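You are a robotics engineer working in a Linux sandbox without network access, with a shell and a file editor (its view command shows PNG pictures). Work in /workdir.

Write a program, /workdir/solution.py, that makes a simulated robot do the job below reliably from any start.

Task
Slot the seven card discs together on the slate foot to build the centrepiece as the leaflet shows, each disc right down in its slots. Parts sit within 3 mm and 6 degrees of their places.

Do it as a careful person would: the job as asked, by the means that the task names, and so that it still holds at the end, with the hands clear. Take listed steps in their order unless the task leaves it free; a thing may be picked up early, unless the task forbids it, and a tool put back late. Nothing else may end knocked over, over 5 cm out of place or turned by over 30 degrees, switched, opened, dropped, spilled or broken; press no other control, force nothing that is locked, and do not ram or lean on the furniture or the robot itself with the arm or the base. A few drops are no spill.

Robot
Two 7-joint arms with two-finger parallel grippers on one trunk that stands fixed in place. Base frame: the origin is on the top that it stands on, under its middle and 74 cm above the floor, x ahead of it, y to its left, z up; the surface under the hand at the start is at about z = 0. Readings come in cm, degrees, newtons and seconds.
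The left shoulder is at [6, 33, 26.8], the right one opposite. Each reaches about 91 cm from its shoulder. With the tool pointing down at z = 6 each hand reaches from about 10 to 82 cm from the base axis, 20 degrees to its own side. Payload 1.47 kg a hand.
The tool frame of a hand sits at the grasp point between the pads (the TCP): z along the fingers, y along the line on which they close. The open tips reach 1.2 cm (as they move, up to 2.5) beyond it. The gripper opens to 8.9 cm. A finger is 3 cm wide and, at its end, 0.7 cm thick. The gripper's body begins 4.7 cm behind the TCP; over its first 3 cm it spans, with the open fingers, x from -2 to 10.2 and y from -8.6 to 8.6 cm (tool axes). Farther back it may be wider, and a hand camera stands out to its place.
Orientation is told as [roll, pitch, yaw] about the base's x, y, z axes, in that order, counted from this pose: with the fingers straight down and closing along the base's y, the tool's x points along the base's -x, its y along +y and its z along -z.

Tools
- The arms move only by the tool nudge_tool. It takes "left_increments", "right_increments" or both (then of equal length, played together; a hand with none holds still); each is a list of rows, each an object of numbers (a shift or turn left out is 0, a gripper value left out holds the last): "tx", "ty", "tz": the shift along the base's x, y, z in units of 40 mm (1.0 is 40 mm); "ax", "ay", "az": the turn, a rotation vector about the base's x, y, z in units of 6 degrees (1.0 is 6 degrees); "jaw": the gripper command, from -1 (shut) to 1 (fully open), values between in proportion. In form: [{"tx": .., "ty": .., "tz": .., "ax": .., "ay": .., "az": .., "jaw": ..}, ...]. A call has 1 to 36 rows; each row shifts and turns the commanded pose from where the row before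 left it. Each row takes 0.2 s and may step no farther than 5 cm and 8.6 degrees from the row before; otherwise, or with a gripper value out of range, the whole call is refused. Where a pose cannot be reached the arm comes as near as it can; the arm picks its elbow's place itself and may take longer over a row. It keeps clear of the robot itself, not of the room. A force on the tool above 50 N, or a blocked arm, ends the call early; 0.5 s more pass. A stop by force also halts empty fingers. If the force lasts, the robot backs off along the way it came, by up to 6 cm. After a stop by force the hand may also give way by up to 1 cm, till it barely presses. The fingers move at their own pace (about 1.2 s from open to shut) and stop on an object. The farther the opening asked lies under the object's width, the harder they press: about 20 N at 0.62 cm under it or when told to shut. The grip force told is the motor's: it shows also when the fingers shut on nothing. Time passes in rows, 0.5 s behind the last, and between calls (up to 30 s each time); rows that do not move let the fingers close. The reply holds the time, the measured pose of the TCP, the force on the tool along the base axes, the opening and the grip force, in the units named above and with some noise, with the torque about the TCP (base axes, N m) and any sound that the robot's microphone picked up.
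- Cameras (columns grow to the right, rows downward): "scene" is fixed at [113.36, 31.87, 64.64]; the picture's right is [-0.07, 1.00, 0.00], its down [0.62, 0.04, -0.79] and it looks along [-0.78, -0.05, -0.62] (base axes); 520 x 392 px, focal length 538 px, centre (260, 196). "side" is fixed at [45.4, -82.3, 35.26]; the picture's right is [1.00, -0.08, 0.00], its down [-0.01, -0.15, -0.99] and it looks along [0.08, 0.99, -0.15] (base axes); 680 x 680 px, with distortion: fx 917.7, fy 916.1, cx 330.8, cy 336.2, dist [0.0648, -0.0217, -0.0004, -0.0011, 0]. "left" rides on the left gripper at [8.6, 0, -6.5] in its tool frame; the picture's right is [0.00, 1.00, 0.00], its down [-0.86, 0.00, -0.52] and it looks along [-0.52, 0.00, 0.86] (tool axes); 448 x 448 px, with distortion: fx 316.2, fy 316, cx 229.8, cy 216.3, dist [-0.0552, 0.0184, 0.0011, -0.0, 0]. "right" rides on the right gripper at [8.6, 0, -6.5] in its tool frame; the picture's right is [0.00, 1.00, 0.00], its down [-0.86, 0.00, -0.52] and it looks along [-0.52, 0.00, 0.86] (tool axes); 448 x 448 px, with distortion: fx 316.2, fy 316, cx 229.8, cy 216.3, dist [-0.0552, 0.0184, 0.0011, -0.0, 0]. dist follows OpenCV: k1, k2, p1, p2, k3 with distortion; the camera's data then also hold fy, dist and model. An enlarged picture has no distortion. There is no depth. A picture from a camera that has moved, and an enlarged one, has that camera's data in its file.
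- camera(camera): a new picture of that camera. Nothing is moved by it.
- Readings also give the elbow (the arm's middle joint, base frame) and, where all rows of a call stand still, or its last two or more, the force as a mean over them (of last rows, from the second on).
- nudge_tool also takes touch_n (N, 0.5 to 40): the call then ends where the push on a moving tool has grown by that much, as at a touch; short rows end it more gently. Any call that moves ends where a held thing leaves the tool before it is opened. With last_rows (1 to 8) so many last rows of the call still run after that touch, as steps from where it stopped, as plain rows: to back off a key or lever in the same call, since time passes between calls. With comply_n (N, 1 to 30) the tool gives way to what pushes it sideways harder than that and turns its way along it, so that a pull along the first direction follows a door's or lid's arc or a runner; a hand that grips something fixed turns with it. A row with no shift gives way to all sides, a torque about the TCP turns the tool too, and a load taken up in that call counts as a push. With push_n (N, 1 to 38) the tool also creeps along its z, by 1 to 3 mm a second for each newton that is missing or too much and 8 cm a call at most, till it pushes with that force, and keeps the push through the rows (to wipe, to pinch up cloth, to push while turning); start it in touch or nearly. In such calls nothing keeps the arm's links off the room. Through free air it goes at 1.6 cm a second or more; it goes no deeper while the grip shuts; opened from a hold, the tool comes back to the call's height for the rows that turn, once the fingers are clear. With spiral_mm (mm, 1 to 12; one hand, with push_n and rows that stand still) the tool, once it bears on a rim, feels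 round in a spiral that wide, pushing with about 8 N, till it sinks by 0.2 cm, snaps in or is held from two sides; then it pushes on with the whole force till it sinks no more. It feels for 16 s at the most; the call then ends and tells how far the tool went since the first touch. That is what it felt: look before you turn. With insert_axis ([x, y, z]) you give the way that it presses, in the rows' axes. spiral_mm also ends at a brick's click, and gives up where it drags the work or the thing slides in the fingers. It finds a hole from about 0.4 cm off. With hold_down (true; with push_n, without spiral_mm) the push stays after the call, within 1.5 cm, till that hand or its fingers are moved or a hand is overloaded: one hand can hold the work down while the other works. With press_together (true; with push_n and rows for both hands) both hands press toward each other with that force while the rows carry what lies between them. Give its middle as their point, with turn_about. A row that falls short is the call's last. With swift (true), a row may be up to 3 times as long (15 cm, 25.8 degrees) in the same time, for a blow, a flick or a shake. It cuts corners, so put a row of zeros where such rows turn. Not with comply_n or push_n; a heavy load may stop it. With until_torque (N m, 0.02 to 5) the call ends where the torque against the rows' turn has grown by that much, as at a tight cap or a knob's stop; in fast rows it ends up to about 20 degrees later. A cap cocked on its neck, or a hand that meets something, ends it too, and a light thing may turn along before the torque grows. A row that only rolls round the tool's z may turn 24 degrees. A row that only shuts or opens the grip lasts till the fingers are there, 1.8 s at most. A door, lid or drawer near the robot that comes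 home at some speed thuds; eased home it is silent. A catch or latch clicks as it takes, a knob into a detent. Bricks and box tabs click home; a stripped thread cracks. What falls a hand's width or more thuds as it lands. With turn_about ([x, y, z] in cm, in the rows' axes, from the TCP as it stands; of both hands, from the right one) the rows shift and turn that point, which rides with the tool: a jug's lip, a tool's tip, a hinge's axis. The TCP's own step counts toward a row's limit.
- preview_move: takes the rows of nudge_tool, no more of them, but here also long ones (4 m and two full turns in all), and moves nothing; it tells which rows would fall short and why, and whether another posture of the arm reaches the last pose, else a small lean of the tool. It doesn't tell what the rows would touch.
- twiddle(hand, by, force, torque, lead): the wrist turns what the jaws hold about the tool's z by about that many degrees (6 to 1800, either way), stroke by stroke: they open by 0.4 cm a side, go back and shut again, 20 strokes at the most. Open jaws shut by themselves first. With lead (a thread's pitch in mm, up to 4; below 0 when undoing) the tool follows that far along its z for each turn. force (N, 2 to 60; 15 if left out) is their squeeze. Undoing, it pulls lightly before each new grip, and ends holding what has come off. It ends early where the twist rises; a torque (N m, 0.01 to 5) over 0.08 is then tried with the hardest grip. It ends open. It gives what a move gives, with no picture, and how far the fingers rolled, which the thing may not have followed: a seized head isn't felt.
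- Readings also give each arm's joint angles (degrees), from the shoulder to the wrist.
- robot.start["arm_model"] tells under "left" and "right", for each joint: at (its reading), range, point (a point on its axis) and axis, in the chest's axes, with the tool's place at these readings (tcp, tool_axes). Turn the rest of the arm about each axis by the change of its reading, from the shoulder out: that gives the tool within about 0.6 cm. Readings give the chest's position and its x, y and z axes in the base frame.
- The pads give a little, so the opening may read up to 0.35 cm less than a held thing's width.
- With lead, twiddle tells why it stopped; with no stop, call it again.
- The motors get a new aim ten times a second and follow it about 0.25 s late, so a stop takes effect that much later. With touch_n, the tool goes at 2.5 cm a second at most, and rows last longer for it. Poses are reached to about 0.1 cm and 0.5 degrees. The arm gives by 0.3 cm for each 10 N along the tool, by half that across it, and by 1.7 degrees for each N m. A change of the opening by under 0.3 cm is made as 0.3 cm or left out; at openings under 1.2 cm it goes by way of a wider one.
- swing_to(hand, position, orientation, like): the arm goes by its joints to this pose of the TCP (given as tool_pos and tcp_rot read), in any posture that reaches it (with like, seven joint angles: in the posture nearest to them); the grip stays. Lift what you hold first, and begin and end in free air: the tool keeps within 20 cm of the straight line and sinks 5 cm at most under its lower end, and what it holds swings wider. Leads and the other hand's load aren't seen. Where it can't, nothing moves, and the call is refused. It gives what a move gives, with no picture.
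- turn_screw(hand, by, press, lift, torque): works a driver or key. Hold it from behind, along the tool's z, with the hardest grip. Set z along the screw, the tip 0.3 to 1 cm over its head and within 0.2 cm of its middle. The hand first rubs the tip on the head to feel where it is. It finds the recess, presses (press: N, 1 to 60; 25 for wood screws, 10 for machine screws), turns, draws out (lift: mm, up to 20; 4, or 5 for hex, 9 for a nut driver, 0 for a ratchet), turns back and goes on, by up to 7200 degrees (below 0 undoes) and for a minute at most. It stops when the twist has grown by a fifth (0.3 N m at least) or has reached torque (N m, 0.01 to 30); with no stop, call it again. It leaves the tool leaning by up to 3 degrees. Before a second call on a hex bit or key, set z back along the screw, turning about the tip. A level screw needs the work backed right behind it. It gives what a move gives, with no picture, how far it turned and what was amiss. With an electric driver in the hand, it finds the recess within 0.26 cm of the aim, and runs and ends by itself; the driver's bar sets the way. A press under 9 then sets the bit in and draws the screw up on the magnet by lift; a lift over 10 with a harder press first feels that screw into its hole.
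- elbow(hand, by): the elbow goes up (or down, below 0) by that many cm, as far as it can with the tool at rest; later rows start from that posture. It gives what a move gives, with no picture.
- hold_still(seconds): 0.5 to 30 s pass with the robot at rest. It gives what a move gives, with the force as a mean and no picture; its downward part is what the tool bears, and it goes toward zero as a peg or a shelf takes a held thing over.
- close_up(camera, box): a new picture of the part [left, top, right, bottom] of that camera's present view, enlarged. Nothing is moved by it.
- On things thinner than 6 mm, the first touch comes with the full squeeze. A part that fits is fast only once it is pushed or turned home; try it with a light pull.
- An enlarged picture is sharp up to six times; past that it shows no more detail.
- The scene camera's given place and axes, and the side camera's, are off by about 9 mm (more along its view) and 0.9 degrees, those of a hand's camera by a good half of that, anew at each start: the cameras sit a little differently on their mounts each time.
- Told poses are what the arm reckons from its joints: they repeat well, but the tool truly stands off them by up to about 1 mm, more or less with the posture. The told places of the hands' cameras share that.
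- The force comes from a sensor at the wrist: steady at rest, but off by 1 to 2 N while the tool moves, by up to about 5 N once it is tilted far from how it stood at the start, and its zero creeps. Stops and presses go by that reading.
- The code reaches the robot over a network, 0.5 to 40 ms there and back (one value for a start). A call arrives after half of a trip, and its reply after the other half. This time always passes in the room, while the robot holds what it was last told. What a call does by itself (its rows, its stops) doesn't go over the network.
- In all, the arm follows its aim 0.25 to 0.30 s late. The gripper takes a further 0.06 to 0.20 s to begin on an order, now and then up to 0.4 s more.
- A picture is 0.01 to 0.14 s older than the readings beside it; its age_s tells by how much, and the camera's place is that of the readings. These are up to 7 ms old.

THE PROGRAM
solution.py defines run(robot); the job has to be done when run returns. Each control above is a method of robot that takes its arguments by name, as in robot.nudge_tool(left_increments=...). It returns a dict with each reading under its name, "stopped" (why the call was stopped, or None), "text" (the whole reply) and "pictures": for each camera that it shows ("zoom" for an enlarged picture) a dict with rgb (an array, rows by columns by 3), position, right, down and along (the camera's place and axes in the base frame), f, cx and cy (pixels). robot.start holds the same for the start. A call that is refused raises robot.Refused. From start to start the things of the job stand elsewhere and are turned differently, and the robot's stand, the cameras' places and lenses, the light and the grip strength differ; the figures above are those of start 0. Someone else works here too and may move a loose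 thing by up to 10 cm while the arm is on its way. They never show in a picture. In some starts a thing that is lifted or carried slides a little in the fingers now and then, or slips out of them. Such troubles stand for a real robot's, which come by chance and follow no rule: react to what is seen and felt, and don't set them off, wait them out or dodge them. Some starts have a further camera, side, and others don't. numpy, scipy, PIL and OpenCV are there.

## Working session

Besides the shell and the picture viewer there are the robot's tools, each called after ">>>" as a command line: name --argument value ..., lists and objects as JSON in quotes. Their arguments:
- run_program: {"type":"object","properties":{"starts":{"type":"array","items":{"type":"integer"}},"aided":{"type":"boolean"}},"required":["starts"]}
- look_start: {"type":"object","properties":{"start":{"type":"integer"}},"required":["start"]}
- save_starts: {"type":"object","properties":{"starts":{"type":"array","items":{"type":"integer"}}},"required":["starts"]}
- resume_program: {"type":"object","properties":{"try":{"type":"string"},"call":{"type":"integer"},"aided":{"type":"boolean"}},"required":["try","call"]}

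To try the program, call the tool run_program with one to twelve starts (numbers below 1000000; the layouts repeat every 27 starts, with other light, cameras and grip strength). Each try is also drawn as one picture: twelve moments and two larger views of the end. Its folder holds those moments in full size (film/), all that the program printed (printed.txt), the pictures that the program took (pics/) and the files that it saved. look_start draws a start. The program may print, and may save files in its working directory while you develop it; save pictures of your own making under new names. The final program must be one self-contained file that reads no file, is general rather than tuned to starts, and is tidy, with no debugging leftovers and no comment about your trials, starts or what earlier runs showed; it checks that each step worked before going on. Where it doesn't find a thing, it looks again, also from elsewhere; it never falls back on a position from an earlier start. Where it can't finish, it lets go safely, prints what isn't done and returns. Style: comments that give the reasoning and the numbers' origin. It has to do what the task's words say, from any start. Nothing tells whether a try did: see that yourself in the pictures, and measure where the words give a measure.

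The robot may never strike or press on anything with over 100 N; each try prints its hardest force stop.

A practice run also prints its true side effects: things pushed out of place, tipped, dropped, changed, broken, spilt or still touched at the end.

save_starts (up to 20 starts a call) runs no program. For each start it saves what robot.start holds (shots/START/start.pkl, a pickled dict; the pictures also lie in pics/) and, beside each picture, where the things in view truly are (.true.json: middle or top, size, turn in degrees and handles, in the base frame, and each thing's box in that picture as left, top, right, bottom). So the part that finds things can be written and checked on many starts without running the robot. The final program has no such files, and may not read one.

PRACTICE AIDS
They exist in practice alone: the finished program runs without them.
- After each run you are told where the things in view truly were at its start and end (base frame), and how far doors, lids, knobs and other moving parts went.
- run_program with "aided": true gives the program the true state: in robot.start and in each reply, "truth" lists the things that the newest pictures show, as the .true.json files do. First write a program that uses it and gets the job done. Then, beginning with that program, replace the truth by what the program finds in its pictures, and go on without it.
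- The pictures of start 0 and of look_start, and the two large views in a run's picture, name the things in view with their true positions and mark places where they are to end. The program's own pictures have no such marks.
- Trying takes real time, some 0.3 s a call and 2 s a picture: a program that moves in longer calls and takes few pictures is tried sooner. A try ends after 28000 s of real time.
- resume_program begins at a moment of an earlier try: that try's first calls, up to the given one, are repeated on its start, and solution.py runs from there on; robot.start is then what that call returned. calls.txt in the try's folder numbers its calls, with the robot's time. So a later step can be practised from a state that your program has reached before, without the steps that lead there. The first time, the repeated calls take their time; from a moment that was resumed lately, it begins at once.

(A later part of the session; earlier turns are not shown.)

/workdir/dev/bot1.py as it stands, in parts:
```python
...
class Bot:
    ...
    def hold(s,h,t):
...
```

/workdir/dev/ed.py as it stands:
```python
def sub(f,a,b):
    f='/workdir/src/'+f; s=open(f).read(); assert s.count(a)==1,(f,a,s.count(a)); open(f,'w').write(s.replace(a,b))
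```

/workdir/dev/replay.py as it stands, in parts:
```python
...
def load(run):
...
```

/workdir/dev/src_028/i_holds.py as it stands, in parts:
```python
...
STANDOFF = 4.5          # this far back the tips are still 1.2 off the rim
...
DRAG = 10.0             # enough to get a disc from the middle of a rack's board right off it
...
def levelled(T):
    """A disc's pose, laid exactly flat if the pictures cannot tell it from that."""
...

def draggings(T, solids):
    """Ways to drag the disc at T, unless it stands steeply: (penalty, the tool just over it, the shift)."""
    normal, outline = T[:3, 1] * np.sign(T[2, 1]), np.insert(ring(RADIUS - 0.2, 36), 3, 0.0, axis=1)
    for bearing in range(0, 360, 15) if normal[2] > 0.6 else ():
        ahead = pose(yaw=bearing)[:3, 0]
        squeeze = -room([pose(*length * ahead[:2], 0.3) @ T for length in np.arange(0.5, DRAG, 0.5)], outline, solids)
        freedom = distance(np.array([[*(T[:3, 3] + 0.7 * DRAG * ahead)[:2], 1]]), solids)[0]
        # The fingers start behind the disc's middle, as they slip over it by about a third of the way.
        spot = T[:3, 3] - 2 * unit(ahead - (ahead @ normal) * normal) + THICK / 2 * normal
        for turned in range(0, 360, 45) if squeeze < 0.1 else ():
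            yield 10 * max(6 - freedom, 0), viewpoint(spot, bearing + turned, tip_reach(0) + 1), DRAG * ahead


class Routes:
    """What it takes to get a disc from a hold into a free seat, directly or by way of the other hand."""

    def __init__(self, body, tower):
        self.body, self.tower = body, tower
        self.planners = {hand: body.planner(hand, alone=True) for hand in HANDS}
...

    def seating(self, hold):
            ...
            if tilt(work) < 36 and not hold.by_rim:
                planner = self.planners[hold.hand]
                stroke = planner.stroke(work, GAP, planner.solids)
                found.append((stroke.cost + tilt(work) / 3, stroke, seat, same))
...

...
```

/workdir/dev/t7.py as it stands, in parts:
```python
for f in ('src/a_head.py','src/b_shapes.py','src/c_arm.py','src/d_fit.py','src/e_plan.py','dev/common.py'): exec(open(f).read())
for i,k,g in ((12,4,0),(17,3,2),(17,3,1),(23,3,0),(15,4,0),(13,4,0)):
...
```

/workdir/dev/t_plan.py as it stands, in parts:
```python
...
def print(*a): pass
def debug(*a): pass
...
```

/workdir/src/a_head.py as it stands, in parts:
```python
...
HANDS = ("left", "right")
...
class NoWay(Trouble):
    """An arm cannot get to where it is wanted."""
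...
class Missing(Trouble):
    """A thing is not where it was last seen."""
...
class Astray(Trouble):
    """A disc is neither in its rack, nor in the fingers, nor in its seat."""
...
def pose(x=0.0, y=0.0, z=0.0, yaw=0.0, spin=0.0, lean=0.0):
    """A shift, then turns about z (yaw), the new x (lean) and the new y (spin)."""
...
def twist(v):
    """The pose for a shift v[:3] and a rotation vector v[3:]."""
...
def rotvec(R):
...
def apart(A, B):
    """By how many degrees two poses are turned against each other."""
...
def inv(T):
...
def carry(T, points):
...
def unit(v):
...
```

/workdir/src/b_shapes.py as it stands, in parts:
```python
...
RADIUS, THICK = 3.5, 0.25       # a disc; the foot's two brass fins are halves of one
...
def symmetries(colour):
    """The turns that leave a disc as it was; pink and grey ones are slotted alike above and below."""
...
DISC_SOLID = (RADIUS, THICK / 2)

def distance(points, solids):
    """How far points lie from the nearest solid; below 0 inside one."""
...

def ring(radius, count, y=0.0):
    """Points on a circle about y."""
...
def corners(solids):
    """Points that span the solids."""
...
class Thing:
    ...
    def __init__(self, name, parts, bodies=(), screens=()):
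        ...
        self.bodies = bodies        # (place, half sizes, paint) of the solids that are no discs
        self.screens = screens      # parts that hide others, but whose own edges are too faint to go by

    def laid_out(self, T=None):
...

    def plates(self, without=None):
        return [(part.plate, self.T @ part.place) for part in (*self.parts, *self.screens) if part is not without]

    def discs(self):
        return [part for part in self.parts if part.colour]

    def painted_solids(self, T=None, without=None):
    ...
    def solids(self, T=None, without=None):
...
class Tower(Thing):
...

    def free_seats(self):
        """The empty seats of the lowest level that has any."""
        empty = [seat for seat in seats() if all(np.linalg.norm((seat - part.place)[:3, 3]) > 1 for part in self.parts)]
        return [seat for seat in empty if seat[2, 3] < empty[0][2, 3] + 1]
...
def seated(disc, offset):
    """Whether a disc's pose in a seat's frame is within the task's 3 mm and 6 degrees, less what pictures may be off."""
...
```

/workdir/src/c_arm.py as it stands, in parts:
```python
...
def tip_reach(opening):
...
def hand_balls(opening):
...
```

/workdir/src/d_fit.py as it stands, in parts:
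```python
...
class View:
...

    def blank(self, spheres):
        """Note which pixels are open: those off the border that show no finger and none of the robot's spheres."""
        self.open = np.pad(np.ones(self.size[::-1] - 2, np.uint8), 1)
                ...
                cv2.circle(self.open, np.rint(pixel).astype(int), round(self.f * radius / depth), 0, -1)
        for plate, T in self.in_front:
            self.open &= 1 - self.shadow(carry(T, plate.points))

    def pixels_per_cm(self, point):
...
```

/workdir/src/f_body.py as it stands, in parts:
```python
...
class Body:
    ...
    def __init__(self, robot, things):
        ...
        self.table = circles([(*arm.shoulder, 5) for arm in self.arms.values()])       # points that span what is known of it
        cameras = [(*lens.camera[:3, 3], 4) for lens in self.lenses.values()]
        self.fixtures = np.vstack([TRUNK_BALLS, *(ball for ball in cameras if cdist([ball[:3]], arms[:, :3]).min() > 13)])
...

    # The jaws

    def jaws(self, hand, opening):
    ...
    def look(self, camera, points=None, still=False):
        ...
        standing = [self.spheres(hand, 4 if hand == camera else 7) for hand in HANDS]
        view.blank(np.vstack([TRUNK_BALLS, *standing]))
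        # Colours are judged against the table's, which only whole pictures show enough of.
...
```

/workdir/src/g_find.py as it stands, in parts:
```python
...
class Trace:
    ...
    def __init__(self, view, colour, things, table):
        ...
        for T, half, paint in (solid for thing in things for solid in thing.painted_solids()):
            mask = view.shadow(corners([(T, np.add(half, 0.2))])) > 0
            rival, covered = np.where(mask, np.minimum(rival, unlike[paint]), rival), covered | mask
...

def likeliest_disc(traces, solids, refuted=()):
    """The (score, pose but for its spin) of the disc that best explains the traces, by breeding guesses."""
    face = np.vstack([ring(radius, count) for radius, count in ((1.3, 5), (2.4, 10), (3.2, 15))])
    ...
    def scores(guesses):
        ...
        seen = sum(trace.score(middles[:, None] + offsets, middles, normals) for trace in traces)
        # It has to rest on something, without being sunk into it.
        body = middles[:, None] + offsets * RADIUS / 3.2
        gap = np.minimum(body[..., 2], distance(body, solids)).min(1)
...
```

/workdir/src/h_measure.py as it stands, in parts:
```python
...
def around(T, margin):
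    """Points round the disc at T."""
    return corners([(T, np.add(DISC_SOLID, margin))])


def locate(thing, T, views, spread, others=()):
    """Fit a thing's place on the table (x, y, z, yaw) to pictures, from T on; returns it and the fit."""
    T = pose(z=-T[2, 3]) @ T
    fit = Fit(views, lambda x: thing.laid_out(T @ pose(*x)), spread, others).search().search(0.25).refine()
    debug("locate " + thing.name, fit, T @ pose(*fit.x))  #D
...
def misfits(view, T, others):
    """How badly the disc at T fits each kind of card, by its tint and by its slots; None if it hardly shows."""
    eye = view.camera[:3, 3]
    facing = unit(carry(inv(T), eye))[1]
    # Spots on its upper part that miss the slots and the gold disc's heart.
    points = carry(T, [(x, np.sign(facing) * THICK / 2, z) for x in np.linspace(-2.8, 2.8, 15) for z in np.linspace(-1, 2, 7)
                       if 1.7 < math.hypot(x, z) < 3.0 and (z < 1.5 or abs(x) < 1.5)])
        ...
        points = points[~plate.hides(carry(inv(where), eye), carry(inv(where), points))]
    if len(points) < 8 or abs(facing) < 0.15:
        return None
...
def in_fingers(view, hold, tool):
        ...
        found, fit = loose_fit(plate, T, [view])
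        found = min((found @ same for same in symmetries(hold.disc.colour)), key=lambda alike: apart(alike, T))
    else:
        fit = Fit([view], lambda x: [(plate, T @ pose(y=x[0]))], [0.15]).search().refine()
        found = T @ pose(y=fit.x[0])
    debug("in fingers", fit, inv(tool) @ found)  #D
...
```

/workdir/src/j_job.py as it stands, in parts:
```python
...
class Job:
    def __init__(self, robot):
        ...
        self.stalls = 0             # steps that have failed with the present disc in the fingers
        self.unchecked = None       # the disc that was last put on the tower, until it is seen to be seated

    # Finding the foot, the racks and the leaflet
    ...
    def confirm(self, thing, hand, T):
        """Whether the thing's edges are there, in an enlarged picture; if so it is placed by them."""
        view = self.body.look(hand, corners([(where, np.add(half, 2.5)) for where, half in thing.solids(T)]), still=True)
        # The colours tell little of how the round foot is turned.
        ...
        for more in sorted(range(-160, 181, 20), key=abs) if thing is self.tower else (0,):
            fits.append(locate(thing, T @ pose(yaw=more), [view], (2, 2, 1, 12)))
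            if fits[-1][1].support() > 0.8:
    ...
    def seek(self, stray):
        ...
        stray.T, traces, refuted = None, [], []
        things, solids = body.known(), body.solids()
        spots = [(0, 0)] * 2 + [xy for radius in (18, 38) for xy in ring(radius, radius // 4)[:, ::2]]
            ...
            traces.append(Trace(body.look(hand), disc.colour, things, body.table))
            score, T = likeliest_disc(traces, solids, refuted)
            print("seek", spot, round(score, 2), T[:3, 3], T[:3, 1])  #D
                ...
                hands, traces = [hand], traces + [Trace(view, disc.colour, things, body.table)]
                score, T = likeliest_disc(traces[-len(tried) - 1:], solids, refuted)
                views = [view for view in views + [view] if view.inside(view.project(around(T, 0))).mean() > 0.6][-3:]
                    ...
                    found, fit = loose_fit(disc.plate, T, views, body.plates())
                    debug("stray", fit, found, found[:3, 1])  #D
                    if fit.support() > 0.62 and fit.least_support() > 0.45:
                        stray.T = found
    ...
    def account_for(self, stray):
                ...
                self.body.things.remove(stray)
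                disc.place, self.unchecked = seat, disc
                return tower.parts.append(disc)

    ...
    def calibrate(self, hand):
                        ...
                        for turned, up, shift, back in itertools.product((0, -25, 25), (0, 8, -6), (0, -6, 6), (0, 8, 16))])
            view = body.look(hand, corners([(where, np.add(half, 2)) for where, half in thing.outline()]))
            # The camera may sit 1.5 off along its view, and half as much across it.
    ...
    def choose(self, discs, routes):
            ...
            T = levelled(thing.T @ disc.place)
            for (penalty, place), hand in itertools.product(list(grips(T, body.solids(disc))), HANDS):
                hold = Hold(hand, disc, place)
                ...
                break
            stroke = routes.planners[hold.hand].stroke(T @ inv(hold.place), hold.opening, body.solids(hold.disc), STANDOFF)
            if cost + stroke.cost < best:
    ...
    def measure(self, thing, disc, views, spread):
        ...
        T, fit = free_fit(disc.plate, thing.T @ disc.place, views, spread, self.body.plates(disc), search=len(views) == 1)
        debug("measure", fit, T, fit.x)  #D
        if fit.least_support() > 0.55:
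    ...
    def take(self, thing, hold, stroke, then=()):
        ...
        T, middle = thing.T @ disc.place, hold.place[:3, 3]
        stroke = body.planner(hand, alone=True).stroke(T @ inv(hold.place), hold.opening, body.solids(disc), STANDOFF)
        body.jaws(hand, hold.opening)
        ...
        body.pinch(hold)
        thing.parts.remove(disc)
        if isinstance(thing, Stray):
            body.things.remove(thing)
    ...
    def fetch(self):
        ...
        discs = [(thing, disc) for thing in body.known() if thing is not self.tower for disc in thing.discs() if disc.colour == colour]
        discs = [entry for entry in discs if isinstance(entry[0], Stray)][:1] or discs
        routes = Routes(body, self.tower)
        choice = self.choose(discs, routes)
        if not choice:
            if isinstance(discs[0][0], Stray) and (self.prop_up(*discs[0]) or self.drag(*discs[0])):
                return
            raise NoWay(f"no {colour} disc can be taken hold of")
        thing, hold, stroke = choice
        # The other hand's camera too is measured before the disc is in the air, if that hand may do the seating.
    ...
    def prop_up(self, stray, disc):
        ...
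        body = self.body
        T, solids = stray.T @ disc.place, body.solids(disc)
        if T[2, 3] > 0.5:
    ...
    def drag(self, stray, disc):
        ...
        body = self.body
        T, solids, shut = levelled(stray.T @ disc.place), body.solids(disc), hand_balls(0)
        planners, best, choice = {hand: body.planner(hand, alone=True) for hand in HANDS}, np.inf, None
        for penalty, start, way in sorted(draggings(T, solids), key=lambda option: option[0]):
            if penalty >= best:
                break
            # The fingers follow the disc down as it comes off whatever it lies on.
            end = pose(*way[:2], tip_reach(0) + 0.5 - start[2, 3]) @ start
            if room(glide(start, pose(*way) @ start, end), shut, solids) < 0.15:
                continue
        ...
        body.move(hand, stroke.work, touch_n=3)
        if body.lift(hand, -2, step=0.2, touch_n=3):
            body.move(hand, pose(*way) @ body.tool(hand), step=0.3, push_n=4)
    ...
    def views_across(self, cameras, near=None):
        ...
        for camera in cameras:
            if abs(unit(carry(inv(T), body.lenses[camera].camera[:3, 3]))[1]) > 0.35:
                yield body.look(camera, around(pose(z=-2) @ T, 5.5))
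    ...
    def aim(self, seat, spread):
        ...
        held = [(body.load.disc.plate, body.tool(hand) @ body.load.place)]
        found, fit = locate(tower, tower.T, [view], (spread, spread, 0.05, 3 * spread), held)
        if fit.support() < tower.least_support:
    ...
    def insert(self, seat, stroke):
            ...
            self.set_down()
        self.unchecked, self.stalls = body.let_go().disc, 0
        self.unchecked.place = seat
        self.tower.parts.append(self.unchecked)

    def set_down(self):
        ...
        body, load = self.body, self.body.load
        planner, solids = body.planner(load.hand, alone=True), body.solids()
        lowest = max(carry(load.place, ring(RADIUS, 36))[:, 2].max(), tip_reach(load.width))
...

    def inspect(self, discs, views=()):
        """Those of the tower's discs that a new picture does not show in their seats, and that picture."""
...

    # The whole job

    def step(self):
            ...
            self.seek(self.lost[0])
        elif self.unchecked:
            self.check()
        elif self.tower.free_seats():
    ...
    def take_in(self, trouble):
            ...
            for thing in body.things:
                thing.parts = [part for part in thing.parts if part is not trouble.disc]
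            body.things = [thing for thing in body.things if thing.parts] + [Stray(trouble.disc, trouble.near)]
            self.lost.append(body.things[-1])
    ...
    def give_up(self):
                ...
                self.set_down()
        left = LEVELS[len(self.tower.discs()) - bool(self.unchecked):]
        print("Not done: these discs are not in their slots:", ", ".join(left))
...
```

View /workdir/view/a.jpg

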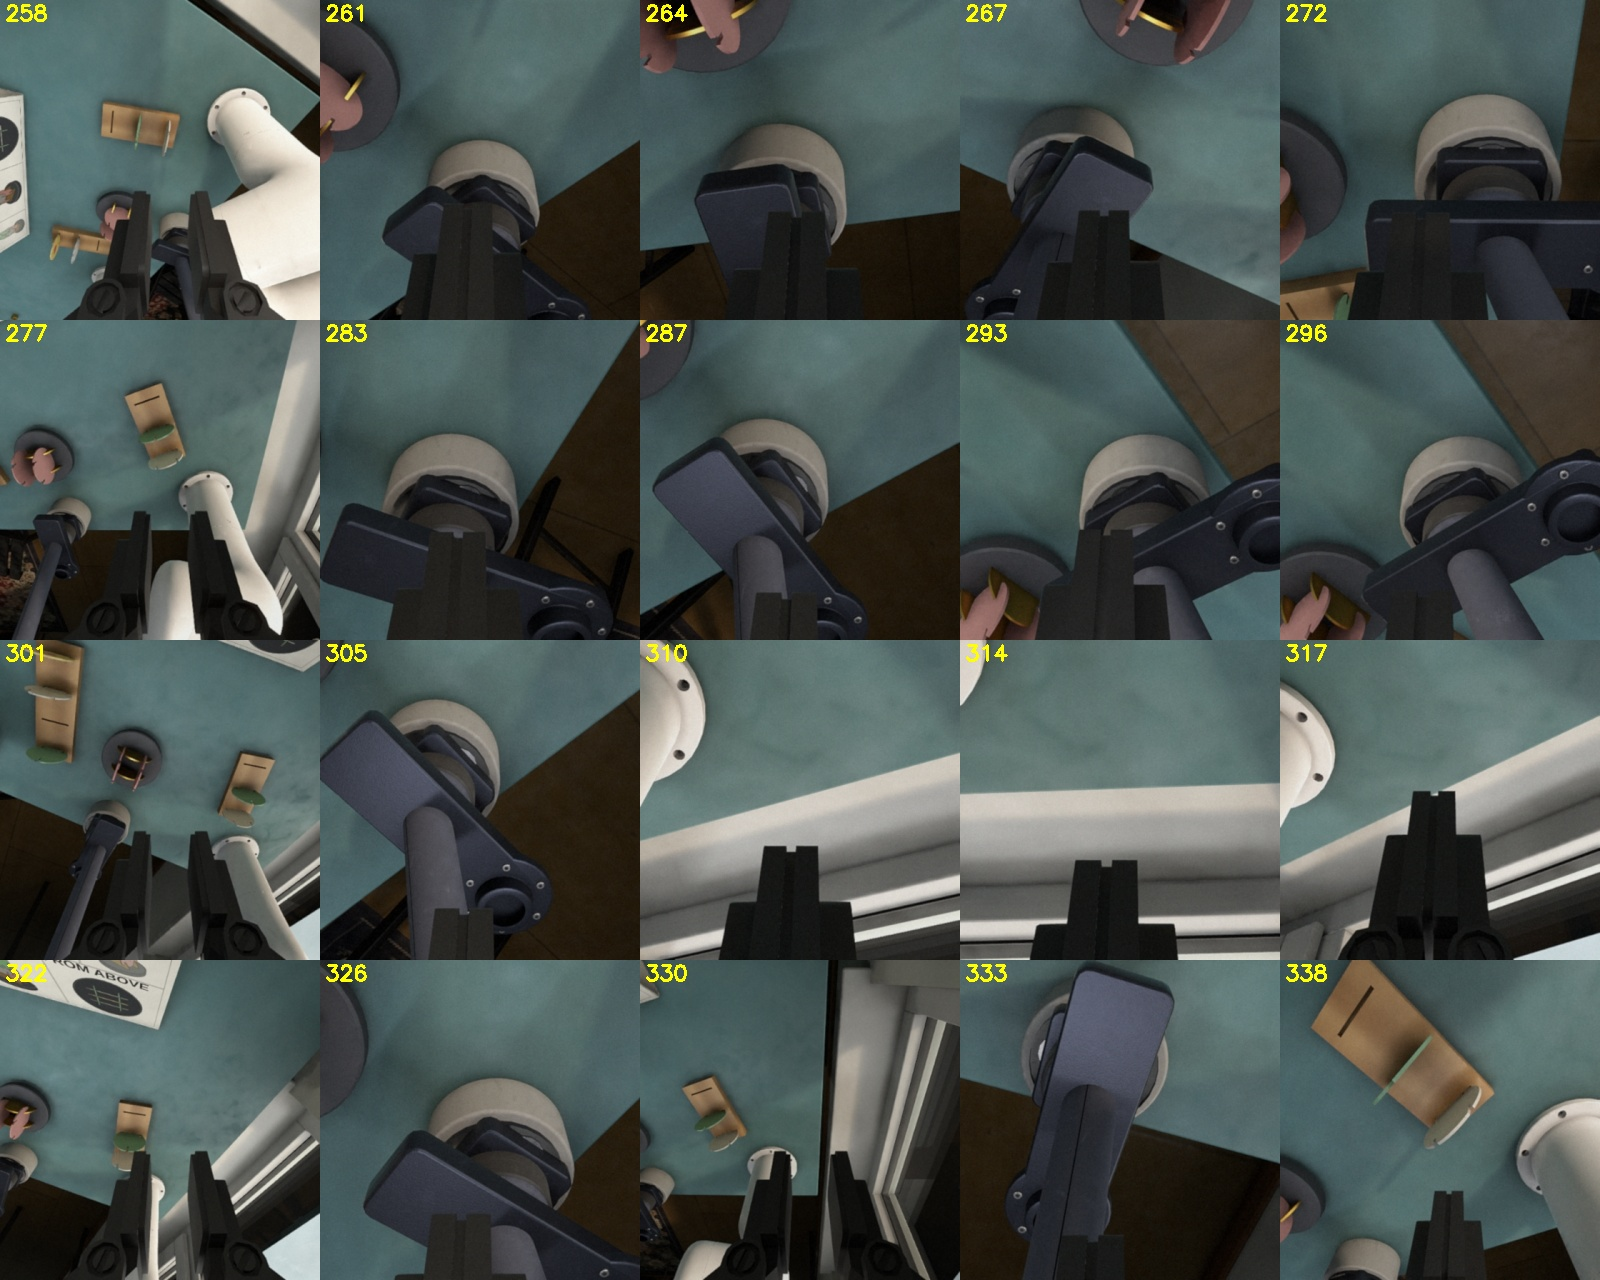

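```bash
cd /workdir; cp -r src dev/src_031; python3 - <<'EOF'
import sys,re; sys.path.insert(0,'dev')
from ed import sub
# --- bases
sub('b_shapes.py','''def distance(points, solids):''','''def upright(x, y, radius, height):
    """A cylinder that stands on the table."""
    return pose(x, y, height / 2, lean=90), (radius, height / 2)


def grown(solids, margin):
    return [(T, np.add(half, margin)) for T, half in solids]


def distance(points, solids):''')
sub('d_fit.py','''    def blank(self, spheres):
        """Note which pixels are open: those off the border that show no finger and none of the robot's spheres."""''','''    def blank(self, spheres, solids):
        """Note which pixels are open: those off the border that show no finger and none of the robot's spheres and solids."""''')
sub('d_fit.py','''        for plate, T in self.in_front:
            self.open &= 1 - self.shadow(carry(T, plate.points))
''','''        for points in [carry(T, plate.points) for plate, T in self.in_front] + [corners([solid]) for solid in solids]:
            self.open &= 1 - self.shadow(points)
''')
sub('f_body.py','''        view.blank(np.vstack([TRUNK_BALLS, *standing]))''','''        view.blank(np.vstack([TRUNK_BALLS, *standing]), grown(self.bases, 0.6))''')
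sub('f_body.py','''        cameras = [(*lens.camera''','''        # The trunk's socket, and the arms' columns and their flanges.
        self.bases = [upright(0, 0, 5, 5)] + [upright(*arm.shoulder[:2], *size)
                                              for arm in self.arms.values() for size in ((5, 20), (6.3, 1.3))]
        cameras = [(*lens.camera''')
sub('f_body.py','''    def plates(self, without=None):
        return [plate for''','''    def hindrances(self, without=None):
        """What the fingers have to miss; the robot stops them 2 short of its own bases."""
        return self.solids(without) + grown(self.bases, 2.1)

    def plates(self, without=None):
        return [plate for''')
sub('h_measure.py','corners([(T, np.add(DISC_SOLID, margin))])','corners(grown([(T, DISC_SOLID)], margin))')
sub('g_find.py','corners([(T, np.add(half, 0.2))])','corners(grown([(T, half)], 0.2))')
sub('j_job.py','corners([(where, np.add(half, 2.5)) for where, half in thing.solids(T)])','corners(grown(thing.solids(T), 2.5))')
sub('j_job.py','corners([(where, np.add(half, 2)) for where, half in thing.outline()])','corners(grown(thing.outline(), 2))')
sub('j_job.py','list(grips(T, body.solids(disc)))','list(grips(T, body.hindrances(disc)))')
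sub('j_job.py','hold.opening, body.solids(hold.disc), STANDOFF)','hold.opening, body.hindrances(hold.disc), STANDOFF)')
sub('j_job.py','hold.opening, body.solids(disc), STANDOFF)','hold.opening, body.hindrances(disc), STANDOFF)')
sub('j_job.py','T, solids = stray.T @ disc.place, body.solids(disc)','T, solids = stray.T @ disc.place, body.hindrances(disc)')
sub('j_job.py','planner, solids = body.planner(load.hand, alone=True), body.solids()','planner, solids = body.planner(load.hand, alone=True), body.hindrances()')
sub('i_holds.py','''                planner = self.planners[hold.hand]
                stroke = planner.stroke(work, GAP, planner.solids)''','''                stroke = self.planners[hold.hand].stroke(work, GAP, self.body.hindrances())''')
# --- seek
sub('j_job.py','things, solids = body.known(), body.solids()','things, solids = body.known(), body.solids() + body.bases')
sub('j_job.py','likeliest_disc(traces, solids, refuted)','likeliest_disc(traces, solids, stray.near, refuted)')
sub('j_job.py','likeliest_disc(traces[-len(tried) - 1:], solids, refuted)','likeliest_disc(traces[-len(tried) - 1:], solids, stray.near, refuted)')
sub('g_find.py','''def likeliest_disc(traces, solids, refuted=()):
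    """The (score, pose but for its spin) of the disc that best explains the traces, by breeding guesses."""''','''def likeliest_disc(traces, solids, near, refuted):
    """The (score, pose but for its spin) of the disc that best explains the traces, by breeding guesses."""''')
sub('g_find.py','''        # It has to rest on something, without being sunk into it.
''','''        # It seldom rolls far from where it was lost.  And it has to rest on something, without being sunk into it.
        seen = np.minimum(seen, seen / (1 + np.hypot(*(middles - near)[:, :2].T) / 15))
''')
sub('j_job.py','''                    if fit.support() > 0.62 and fit.least_support() > 0.45:''','''                    # Seen edge-on, a disc would fit any two straight lines.
                    faced = max(abs(facing(view, found)) for view in views) > 0.25
                    if faced and fit.support() > 0.62 and fit.least_support() > 0.45 and fit.slot_support() > 0.55:''')
sub('j_job.py','''debug("stray", fit, found, found[:3, 1])''','''debug("stray", fit, found, (found[:3, 1], round(fit.slot_support(), 2)))''')
sub('h_measure.py','''def locate(thing''','''def facing(view, T):
    """From 1 or -1 for a camera square to one or the other face of the disc at T, to 0 for one that sees it edge-on."""
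    return unit(carry(inv(T), view.camera[:3, 3]))[1]


def locate(thing''')
sub('h_measure.py','''    eye = view.camera[:3, 3]
    facing = unit(carry(inv(T), eye))[1]
''','''    eye, side = view.camera[:3, 3], facing(view, T)
''')
sub('h_measure.py','np.sign(facing) * THICK','np.sign(side) * THICK')
sub('h_measure.py','abs(facing) < 0.15','abs(side) < 0.15')
sub('j_job.py','abs(unit(carry(inv(T), body.lenses[camera].camera[:3, 3]))[1]) > 0.35','abs(facing(body.lenses[camera], T)) > 0.35')
sub('h_measure.py','''        found = min((found @ same for same in symmetries(hold.disc.colour)), key=lambda alike: apart(alike, T))
''','''        found = min((found @ same for same in symmetries(hold.disc.colour)), key=lambda alike: apart(alike, T))
        if fit.slot_support() < 0.55:
            return hold
''')
sub('j_job.py','debug("measure", fit, T, fit.x)','debug("measure", fit, T, (fit.x, round(fit.slot_support(), 2)))')
# --- unchecked disc
sub('h_measure.py','''    fit = Fit(views, lambda x: thing.laid_out(T @ pose(*x)), spread, others)''','''    others = [*others, *((part.plate, T @ part.place) for part in thing.screens)]
    fit = Fit(views, lambda x: thing.laid_out(T @ pose(*x)), spread, others)''')
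sub('b_shapes.py','''self.screens = screens      # parts that hide others, but whose own edges are too faint to go by''','''self.screens = list(screens)    # parts that hide others, but whose own edges are too faint or unsure to go by''')
sub('b_shapes.py','''        return [part for part in self.parts if part.colour]
''','''        return [part for part in self.parts + self.screens if part.colour]

    def remove(self, disc):
        self.parts, self.screens = ([part for part in parts if part is not disc] for parts in (self.parts, self.screens))
''')
sub('b_shapes.py','for part in (*self.parts, *self.screens) if part is not without]','for part in self.parts + self.screens if part is not without]')
sub('b_shapes.py','''    def free_seats(self):''','''    def put_on(self, disc, seat):
        """A new disc only counts as a screen, until it is seen to be seated."""
        disc.place = seat
        self.screens.append(disc)

    def unchecked(self):
        return [part for part in self.screens if part.colour]

    def free_seats(self):''')
sub('b_shapes.py','all(np.linalg.norm((seat - part.place)[:3, 3]) > 1 for part in self.parts)','all(np.linalg.norm((seat - disc.place)[:3, 3]) > 1 for disc in self.discs())')
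sub('j_job.py','''        self.unchecked = None       # the disc that was last put on the tower, until it is seen to be seated
''','')
sub('j_job.py','''                disc.place, self.unchecked = seat, disc
                return tower.parts.append(disc)''','''                return tower.put_on(disc, seat)''')
sub('j_job.py','''        self.unchecked, self.stalls = body.let_go().disc, 0
        self.unchecked.place = seat
        self.tower.parts.append(self.unchecked)
''','''        self.tower.put_on(body.let_go().disc, seat)
        self.stalls = 0
''')
sub('j_job.py','        thing.parts.remove(disc)\n','        thing.remove(disc)\n')
s=open('src/j_job.py').read()
a=s.index('    def inspect(self'); b=s.index('    # The whole job')
s=s[:a]+'''    def check(self, disc):
        """See that a disc is right down in its slots; a second picture, from another side, has to bear out a doubt."""
        body, tower, views, trouble = self.body, self.tower, [], Missing(self.tower)
        for _ in range(2):
            views.append(self.regard(tower.T @ disc.place, HANDS, 2.0, views, disc)[1])
            found, fit = locate(tower, tower.T, views[-1:], (0.6, 0.6, 0.05, 2), body.strays())
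            if fit.support() < tower.least_support:
                continue
            tower.T, seat = found, found @ disc.place
            T, fit = free_fit(disc.plate, seat, views[-1:], (0.15, 0.05, 0.5, 1, 2, 1), body.plates(disc), search=True)
            print("CHECK", disc.colour, (inv(seat) @ T)[:3, 3], rotvec(inv(seat) @ T), round(fit.support(), 2), round(fit.slot_support(), 2))  #D
            if fit.support() > 0.65 and seated(disc, inv(seat) @ T):
                tower.remove(disc)
                return tower.parts.append(disc)
            trouble = Astray(disc, seat[:3, 3], "is not right down in its slots")
        raise trouble

'''+s[b:]
open('src/j_job.py','w').write(s)
sub('j_job.py','''        elif self.unchecked:
            self.check()''','''        elif self.tower.unchecked():
            self.check(self.tower.unchecked()[0])''')
sub('j_job.py','''                thing.parts = [part for part in thing.parts if part is not trouble.disc]
''','''                thing.remove(trouble.disc)
''')
sub('j_job.py','LEVELS[len(self.tower.discs()) - bool(self.unchecked):]','LEVELS[len(self.tower.discs()) - len(self.tower.unchecked()):]')
sub('f_body.py','''    # The jaws
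''','''    def strays(self):
        return [plate for thing in self.known() if isinstance(thing, Stray) for plate in thing.plates()]

    # The jaws
''')
sub('j_job.py','fits.append(locate(thing, T @ pose(yaw=more), [view], (2, 2, 1, 12)))','fits.append(locate(thing, T @ pose(yaw=more), [view], (2, 2, 1, 12), self.body.strays()))')
sub('j_job.py','found, fit = locate(tower, tower.T, [view], (spread, spread, 0.05, 3 * spread), held)','found, fit = locate(tower, tower.T, [view], (spread, spread, 0.05, 3 * spread), held + body.strays())')
# --- drag
s=open('src/i_holds.py').read()
a=s.index('def draggings'); b=s.index('class Routes')
s=s[:a]+'''def draggings(T, solids):
    """Ways to drag the disc at T, unless it stands steeply: (penalty, the tool just over it, the tool at the end)."""
    normal, outline = T[:3, 1] * np.sign(T[2, 1]), np.insert(ring(RADIUS - 0.2, 36), 3, 0.0, axis=1)
    # Beside something tall the hand has to lean; a corner of the fingers, 1.5 from their middle, then comes lower.
    leans = [(0, pose(z=1))] + [(20, pose(z=1.75) @ twist([0, 0, 0, *axis, 0])) for axis in ring(30, 6)[:, ::2]]
    for bearing in range(0, 360, 15) if normal[2] > 0.6 else ():
        ahead = pose(yaw=bearing)[:3, 0]
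        squeeze = -room([pose(*length * ahead[:2], 0.3) @ T for length in np.arange(0.5, DRAG, 0.5)], outline, solids)
        freedom = distance(np.array([[*(T[:3, 3] + 0.7 * DRAG * ahead)[:2], 1]]), solids)[0]
        # The fingers start behind the disc's middle, as they slip over it by about a third of the way,
        # and follow it down as it comes off whatever it lies on.
        spot = T[:3, 3] - 2 * unit(ahead - (ahead @ normal) * normal) + THICK / 2 * normal
        for (penalty, lean), turned in itertools.product(leans, range(0, 360, 45)) if squeeze < 0.1 else ():
            start = pose(*spot) @ lean @ viewpoint((0, 0, 0), bearing + turned, tip_reach(0))
            yield penalty + 10 * max(6 - freedom, 0), start, pose(*DRAG * ahead[:2], -spot[2] - 0.5) @ start


'''+s[b:]
open('src/i_holds.py','w').write(s)
sub('j_job.py','levelled(stray.T @ disc.place), body.solids(disc), hand_balls(0)','levelled(stray.T @ disc.place), body.hindrances(disc), hand_balls(0)')
sub('j_job.py','''        for penalty, start, way in sorted(draggings(T, solids), key=lambda option: option[0]):
            if penalty >= best:
                break
            # The fingers follow the disc down as it comes off whatever it lies on.
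            end = pose(*way[:2], tip_reach(0) + 0.5 - start[2, 3]) @ start
''','''        for penalty, start, end in sorted(draggings(T, body.solids(disc) + body.bases), key=lambda option: option[0]):
            if penalty >= best:
                break
            way = (end - start)[:3, 3] * (1, 1, 0)
''')
sub('j_job.py','body.lift(hand, -2, step=0.2, touch_n=3)','body.lift(hand, -2.5, step=0.2, touch_n=3)')
sub('j_job.py','''        discs = [entry for entry in discs if isinstance(entry[0], Stray)][:1] or discs
        routes = Routes(body, self.tower)
        choice = self.choose(discs, routes)
        if not choice:
            if isinstance(discs[0][0], Stray) and (self.prop_up(*discs[0]) or self.drag(*discs[0])):
                return
            raise NoWay(f"no {colour} disc can be taken hold of")
''','''        loose, routes = [entry for entry in discs if isinstance(entry[0], Stray)], Routes(body, self.tower)
        choice = self.choose(loose, routes)
        if not choice and any(self.prop_up(*entry) or self.drag(*entry) for entry in loose):
            return
        choice = choice or self.choose([entry for entry in discs if entry not in loose], routes)
        if not choice:
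            raise NoWay(f"no {colour} disc can be taken hold of")
''')
EOF
sh dev/mk.sh; for r in 030_start8 030_start13; do (V=1 python3 dev/rp.py $r > view/rp_$r.txt 2>&1 &) ; done; sleep 100; for r in 030_start8 030_start13; do grep -B1 "CHECK" runs/$r/full.txt | cut -c1-120; echo ---; grep -B1 "CHECK" view/rp_$r.txt | cut -c1-120; tail -2 view/rp_$r.txt; done
```

```text
[15] locate foot [46.87 24.29 -0.02] [47.7  0.   0. ] support [0.94] 575 
CHECK pink [0.01 0.   0.02] [-0.06  0.12 -0.11] 0.96
--
[28] locate foot [46.75 24.31 -0.01] [47.8  0.   0. ] support [0.88] 486 
CHECK pink [ 0.   -0.02  0.04] [ 0.04 -0.06  0.01] 0.9
--
[36] locate foot [46.76 24.32 -0.05] [47.8  0.   0. ] support [0.89] 1085 
CHECK grey [-0.03  0.05  0.06] [ 0.04 -0.29  0.07] 0.92
--
[44] locate foot [46.78 24.32 -0.02] [47.8  0.   0. ] support [0.91] 717 
CHECK grey [-0.01  0.02  0.03] [ 0.03 -0.09 -0.09] 0.97
--
[52] locate foot [46.78 24.29  0.02] [47.9  0.   0. ] support [0.89] 1387 
CHECK green [ 0.   -0.   -0.01] [-0.05  0.07  0.02] 0.87
--
[60] locate foot [46.8  24.26  0.  ] [47.8  0.   0. ] support [0.92] 961 
CHECK green [0.01 0.   0.  ] [-0.06 -0.11  0.55] 0.92
--
[68] locate foot [46.8  24.3   0.02] [47.8  0.   0. ] support [0.88] 1387 
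CHECK gold [0.01 0.01 0.  ] [ 0.06  0.32 -0.25] 0.93
---
[15] locate foot [46.86 24.27 -0.01] [47.9  0.   0. ] support [0.93] 302 
CHECK pink [ 0.02 -0.01  0.02] [-0.08  0.11 -0.25] 0.95 0.87
[17] locate foot [46.77 24.45 -0.35] [47.4  0.   0. ] support [0.96] 599 
diverged at 71: hold_still vs swing_to
[18] locate foot [16.39  1.82  0.09] [95.9  0.   0. ] support [0.83] 506 
CHECK pink [ 0. -0. -0.] [ 0.16 -0.05 -0.04] 0.85
--
[29] locate foot [16.43  1.89  0.04] [96.  0.  0.] support [0.88] 815 
CHECK pink [0.01 0.02 0.01] [ 0.01 -0.01 -0.19] 0.92
--
[40] locate foot [16.47  1.89  0.06] [96.  0.  0.] support [0.87] 750 
CHECK grey [-0.01  0.01  0.01] [ 0.15 -0.11  0.19] 0.93
--
[48] locate foot [16.49  1.9   0.09] [96.1  0.   0. ] support [0.9] 1068 
CHECK grey [ 0.01 -0.02 -0.01] [-0.04  0.07  0.24] 0.9
--
[56] locate foot [16.41  1.85  0.07] [96.1  0.   0. ] support [0.89] 917 
CHECK green [-0.    0.01 -0.02] [-0.17  0.01  0.5 ] 0.88
--
[69] locate foot [16.4   1.85  0.05] [96.4  0.   0. ] support [0.91] 1111 
CHECK green [-0. -0.  0.] [ 0.07  0.05 -0.  ] 0.9
--
[80] locate foot [16.48  1.89  0.05] [96.2  0.   0. ] support [0.89] 1417 
CHECK gold [ 0.01  0.04 -0.05] [-0.18 -0.05 -0.02] 1.0
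---
[18] locate foot [16.39  1.84  0.03] [96.  0.  0.] support [0.82] 203 
CHECK pink [0.   0.02 0.06] [ 0.18 -0.05 -0.06] 0.85 0.69
--
[29] locate foot [16.44  1.88  0.08] [95.8  0.   0. ] support [0.86] 540 
CHECK pink [ 0.02  0.01 -0.02] [ 0.02 -0.01 -0.  ] 0.92 0.86
--
[40] locate foot [16.44  1.88  0.01] [95.9  0.   0. ] support [0.85] 444 
CHECK grey [-0.02  0.04  0.05] [ 0.18 -0.11  0.26] 0.93 0.75
--
[48] locate foot [16.48  1.9   0.07] [96.  0.  0.] support [0.89] 787 
CHECK grey [ 0.02 -0.02  0.01] [-0.05  0.06  0.39] 0.9 0.73
--
[56] locate foot [16.42  1.84  0.11] [96.  0.  0.] support [0.89] 633 
CHECK green [-0.01  0.02 -0.06] [-0.16  0.01  0.65] 0.89 0.87
--
[69] locate foot [16.41  1.84  0.08] [96.3  0.   0. ] support [0.91] 856 
CHECK green [-0.01  0.   -0.03] [0.07 0.05 0.08] 0.9 0.82
--
[80] locate foot [16.47  1.88  0.03] [96.3  0.   0. ] support [0.87] 1180 
CHECK gold [ 0.02  0.03 -0.03] [-0.19 -0.05 -0.07] 1.0 0.77
CHECK gold [ 0.02  0.03 -0.03] [-0.19 -0.05 -0.07] 1.0 0.77
DONE 433.9
```

```bash
cd /workdir; grep -n "Setback\|DEV" runs/031_start25/full.txt | cut -c1-200; n=$(grep -n "touched something" runs/031_start25/full.txt | head -1 | cut -d: -f1); sed -n "$((n-30)),$((n+8))p" runs/031_start25/full.txt | cut -c1-200; python3 dev/calls.py 031_start25 326 350 | cut -c1-230;  python3 dev/calls.py 031_start25 388 406 | cut -c1-230; python3 dev/pic.py 031_start25 262-350 5 320
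```

```text
33:DEV drop rack
59:DEV drop tower
79:Setback: a pink disc is not right down in its slots
80:DEV at call 147 192.9
121:DEV drop rack
122:Setback: a grey disc has slipped out of the fingers
123:DEV at call 252 341.4
134:Setback: a grey disc was drawn out
135:DEV at call 273 378.7
146:Setback: a grey disc was drawn out
147:DEV at call 293 418.9
164:Setback: the left hand touched something on its way
165:DEV at call 335 485.3
191:Setback: the left arm falls short
192:DEV at call 400 586.4
205:DEV drop tower
206:Setback: a grey disc has slipped out of the fingers
207:DEV at call 435 637.0
236:DEV drop swing
237:Setback: a green disc has slipped out of the fingers
238:DEV at call 498 726.8
260:Setback: the fingers did not close on the green disc
261:DEV at call 553 827.5
293:DEV drop tower
294:Setback: a green disc has slipped out of the fingers
295:DEV at call 629 948.0
308:Setback: the green disc has moved
309:DEV at call 654 983.4
314:Setback: the green disc has moved
315:DEV at call 663 998.3
321:Setback: a green disc has slipped out of the fingers
322:DEV at call 681 1026.8
366:DEV drop rack
Setback: a grey disc was drawn out
DEV at call 273 378.7
seek (0, 0) 1.0 [19.74 17.49  2.02] [0.15 0.29 0.95]
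[56] trace
   closer 2.06 [19.61 17.43  1.8 ] [-0.06 -0.22 -0.97]
[57] trace
   closer 3.23 [19.47 17.46  1.73] [0.07 0.27 0.96]
[58] trace
   spins [(-91, 603), (89, 603), (96, 228), (-84, 228)]
[59] stray [19.35 17.55  1.3 ] [ -6.2 -97.7  70.2] support [0.94, 0.99] 655 [0.04 0.34 0.94]
===== grey 394.0
drag 6.6 right [17.91 16.31  5.36] [7.07 7.07 0.  ]
Setback: a grey disc was drawn out
DEV at call 293 418.9
seek (0, 0) 1.03 [23.34 27.56  0.54] [ 0.13 -0.15  0.98]
[60] trace
   closer 2.07 [23.35 27.43  0.65] [0.13 0.02 0.99]
[61] trace
   closer 3.05 [23.39 27.45  0.64] [ 0.09 -0.02  1.  ]
[62] trace
   spins [(12, 582), (-168, 582), (5, 267), (-175, 265)]
[63] stray [23.06 27.51  0.12] [-122.1   27.6   89.5] support [0.99, 0.87] 678 [ 0.01 -0.    1.  ]
===== grey 436.9
prop 12.5 right [23.06 27.51  2.15] [23.29 18.57  3.11] 3
[64] measure [23.06 27.55  0.2 ] [  36.7 -131.2   89.9] support [0.8] 330 [-0.04  0.08  0.    0.52  0.05  0.32]
[65] measure [23.07 27.54  0.16] [  26.7 -121.1   89.8] support [0.8, 0.84] 657 [ 0.01 -0.04 -0.01  0.1   0.06  0.17]
===== grey 466.0
choose 154.0 loose grey disc left rim tilt 2 route 115.6
[66] measure [23.31 17.96  1.51] [ -6.  -88.6  68.9] support [0.96] 328 [ 0.09  0.29 -0.06 -0.24 -0.09  3.84]
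[67] measure [23.35 17.93  1.5 ] [ -5.5 -89.1  68.7] support [0.88, 0.95] 649 [ 0.01 -0.02 -0.04  0.16 -0.08  0.18]
Setback: the left hand touched something on its way
DEV at call 335 485.3
   STOPPED 336 nudge_tool stopped in row 2 (left hand): the held thing left the tool; the commanded pose is now the measured one
===== grey 487.6
choose 102.9 loose grey disc right rim tilt 11 route 72.6
[68] measure [23.45 17.9   1.46] [ -3.9 -90.8  68.4] support [1.0] 292 [ 0.   -0.04 -0.11  0.58 -0.25  0.24]
[69] measure [23.47 17.89  1.42] [ -4.2 -90.4  68.9] support [1.0, 0.97] 608 [-0.01 -0.05 -0.01 -0.09  0.16 -0.47]
   spins [(179, 261), (-1, 261), (-90, 50), (90, 46)]
[70] in fingers [0.02 0.07 1.39] [-90.4  58.3 -74.6] support [0.92] 313 
326 470.7 swing_to right -> [ 43.87 -11.15  42.48] like [30. -5.  0. 90.  0. 95.  0.] at [43.84, -11.18, 42.46] [-0.2, 0.0, -150.1] w7.64 g0.1 F[-0.1, -0.5, -0.4] [30. -5. -0. 90.  0. 95.  0.]  
327 473.6 swing_to left -> [22.76 12.98 18.  ] like [ 50. -41.   0. 160.   0.  61. -46.] at [22.77, 12.97, 17.99] [-0.1, -0.2, 84.5] w1.79 g0.0 F[-0.6, -0.1, -0.6] [ 50. -41.   1. 160.   0.  61. -46.]  
328 474.6 hold_still    
329 None close_up left   
330 476.8 nudge_tool left d[0 0 0] jaw0.7303370786516854 at [22.77, 12.98, 17.98] [-0.1, -0.1, 84.5] w7.68 g0.1 F[-0.6, 0.0, -0.4]   
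331 478.7 swing_to left -> [23.4  18.54 13.02] like [ 94. -87. -60. 168. -58.  87. -11.] at [23.39, 18.5, 13.04] [0.4, 6.2, 85.5] w7.68 g0.1 F[-0.5, -0.4, -0.9] [ 91. -82. -58. 168. -55.  83. -13.]  
332 481.7 nudge_tool left d[ 0.01  0.04 -6.02] jaw at [23.38, 18.52, 7.04] [0.5, 6.2, 85.5] w7.68 g0.1 F[-0.5, 0.1, -0.6]   
333 482.7 hold_still    
334 None close_up left   
335 485.3 nudge_tool left d[-0.02 -0.47 -4.51] jaw at [23.63, 18.17, 3.29] [-0.1, 6.4, 85.5] w7.2 g2.4 F[1.1, 1.0, 5.5]  stopped in row 2 (left hand): the force on the tool changed by as much as was asked; the c 
336 486.0 nudge_tool left d[ 0.  0. 11.] jaw at [23.35, 18.18, 5.39] [0.4, 6.2, 85.1] w7.68 g0.1 F[-0.4, 0.0, -0.7]  stopped in row 2 (left hand): the held thing left the tool; the commanded pose is now the  
337 487.6 nudge_tool left d[ 0.28 -0.01  8.9 ] jaw at [23.62, 18.2, 14.27] [-0.1, 6.4, 85.7] w7.68 g0.1 F[-0.2, 0.2, -0.9]   
338 492.1 swing_to left -> [42.65 34.37 40.38] like [ 30. -20. -30. 105.   0.  95.   0.] at [42.68, 34.41, 40.32] [9.8, -2.5, 178.2] w7.68 g0.1 F[-0.5, 0.1, -0.7] [ 30. -20. -30. 105.  -0.  95.   0.]  
339 493.9 swing_to right -> [23.35 17.93 18.  ] like [ 72.  15.  -1. 106.   0.  59. -44.] at [23.28, 17.98, 18.0] [0.0, -0.1, -65.8] w7.64 g0.1 F[-0.4, -0.4, 0.2] [ 70.  16.   2. 105.  -1.  59. -42.]  
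340 494.9 hold_still    
341 None close_up right   
342 495.9 nudge_tool right d[0 0 0] jaw0.7303370786516854 at [23.34, 17.93, 17.97] [0.0, -0.1, -65.6] w7.64 g0.1 F[0.0, 0.0, -0.1]   
343 497.1 swing_to right -> [24.26 18.71 14.25] like [ 69.  27.   0.  93.   5.  70. -47.] at [24.24, 18.66, 14.18] [-10.3, -3.9, -65.7] w7.64 g0.1 F[-0.6, -0.5, 0.2] [ 67.  27.   2.  93.   4.  70. -46.]  
344 500.4 nudge_tool right d[ 0.02  0.05 -6.93] jaw at [24.27, 18.74, 7.28] [-10.2, -3.8, -65.7] w7.64 g0.0 F[-0.6, 0.0, -0.1]   
345 501.4 hold_still    
346 None close_up right   
347 503.9 nudge_tool right d[-0.61 -0.66 -4.49] jaw at [23.61, 18.08, 2.77] [-10.3, -3.9, -65.7] w7.64 g0.0 F[-0.2, -0.1, 0.0]   
348 505.0 nudge_tool right d[ 0.05 -0.01  0.02] jaw at [23.76, 18.11, 2.79] [-10.5, -3.4, -65.6] w7.64 g0.1 F[-0.5, -0.2, -0.2]   
349 506.2 nudge_tool right d[-0.06 -0.02 -0.  ] jaw at [23.63, 18.08, 2.78] [-10.5, -3.4, -65.6] w7.64 g0.0 F[-0.7, -0.1, 0.1]   
350 507.1 nudge_tool right d[-0.05 -0.04 -0.34] jaw at [23.64, 18.1, 2.56] [-10.6, -3.4, -65.6] w7.68 g0.7 F[-0.5, -0.7, 1.9]   
388 566.8 nudge_tool left d[0 0 0] jaw-0.5955056179775281 at [27.96, -30.17, 25.16] [0.0, 0.2, 175.0] w1.79 g0.1 F[-0.4, 0.1, -0.6]   
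389 572.0 swing_to left -> [25.66 -7.2  23.42] like [  75.  -17.   -4.  140.  -32.   40. -132.] at [25.63, -7.22, 23.38] [8.9, -26.5, -46.1] w1.79 g0.1 F[-0.2, 0.1, -0.3] [  71.  -17.   -1.  141.  -31.   39. -132.]  
390 574.1 swing_to left -> [ 16.55 -25.99  17.26] like [  77.   13.    3.  122.  -33.   16. -136.] at [16.59, -25.9, 17.2] [0.1, -32.4, -64.7] w1.79 g0.1 F[-0.5, 0.1, -0.6] [  74.   13.    5.  122.  -35.   16. -135.]  
391 578.2 nudge_tool left d[-0.04 -0.09 -6.94] jaw at [16.51, -26.08, 10.31] [0.6, -32.1, -64.9] w1.79 g0.0 F[-0.5, 0.2, -0.5]   
392 579.3 nudge_tool left d[ 0.02  0.05 -0.03] jaw at [16.52, -26.07, 10.31] [0.6, -32.1, -64.9] w1.79 g0.1 F[-0.2, 0.2, -0.5]   
393 580.5 nudge_tool left d[ 0.01  0.04 -0.03] jaw at [16.59, -26.0, 10.28] [0.6, -32.1, -64.9] w1.79 g0.0 F[-0.2, 0.2, -0.5]   
394 581.5 hold_still    
395 None close_up left   
396 583.4 nudge_tool left d[ 1.   -2.15 -3.84] jaw at [17.26, -27.57, 7.53] [0.1, -32.2, -64.1] w1.79 g0.0 F[-0.2, 0.1, -0.5]   
397 584.2 nudge_tool left d[ 0.33 -0.58 -1.09] jaw at [17.27, -27.55, 7.53] [0.1, -32.2, -64.1] w1.79 g0.0 F[-0.3, 0.2, -0.5]   
398 584.9 nudge_tool left d[ 0.32 -0.6  -1.09] jaw at [17.26, -27.55, 7.53] [0.1, -32.2, -64.1] w1.79 g0.1 F[-0.3, 0.1, -0.5]   
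399 585.6 nudge_tool left d[ 0.33 -0.6  -1.09] jaw at [17.26, -27.55, 7.53] [0.1, -32.2, -64.1] w1.79 g0.2 F[-0.3, 0.1, -0.5]   
400 586.4 nudge_tool left d[ 0.33 -0.6  -1.09] jaw at [17.26, -27.55, 7.53] [0.1, -32.2, -64.1] w1.79 g0.0 F[-0.4, 0.3, -0.5]   
401 587.5 nudge_tool left d[ 0.  0. 10.] jaw at [17.23, -27.51, 13.5] [0.1, -32.2, -64.1] w1.79 g0.1 F[0.0, 0.3, -0.5]   
402 591.5 swing_to left -> [12.52 -5.12 35.94] like [  92.  -42.   -4.  143.  -22.   50. -147.] at [12.53, -5.16, 36.01] [1.7, -33.3, -65.3] w1.79 g0.1 F[-0.6, 0.3, -0.5] [  92.  -42.   -4.  143.  -22.   50. -147.]  
403 595.1 swing_to left -> [41.97 32.99 42.16] like [ -0. -20.   0. 105.   0.  95.   0.] at [42.02, 33.01, 42.2] [0.0, 0.0, -179.9] w1.79 g0.1 F[-0.2, 0.4, -0.7] [  0. -20.   0. 105.   0.  95.   0.]  
404 597.4 swing_to right -> [ 44.42 -11.64  49.96] like [ 30.   4.  -3.  66.   3. 111.  -2.] at [44.4, -11.65, 49.94] [-2.5, -0.5, -149.6] w1.73 g0.0 F[-0.3, -0.4, -0.4] [ 32.   4.  -5.  67.   3. 110.  -2.]  
405 599.3 swing_to right -> [ 41.73 -28.5   33.16] like [-32. -28.  31. 122.  14.  83.  -2.] at [41.69, -28.53, 33.09] [-0.2, -0.1, 175.5] w1.73 g0.0 F[0.0, -0.3, 0.0] [-32. -28.  30. 122.  14.  82.  -2.]  
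406 600.8 swing_to right -> [ 28.19 -30.21  25.16] like [-30. -60.  25. 153.  22.  85. -14.] at [28.14, -30.21, 25.14] [-0.1, 0.0, 175.6] w1.77 g0.0 F[-0.2, 0.0, 0.2] [-28. -60.  24. 153.  21.  85. -13.]  
[263, 266, 279, 282, 285, 297, 301, 304, 307, 316, 329, 334, 341, 346]
```

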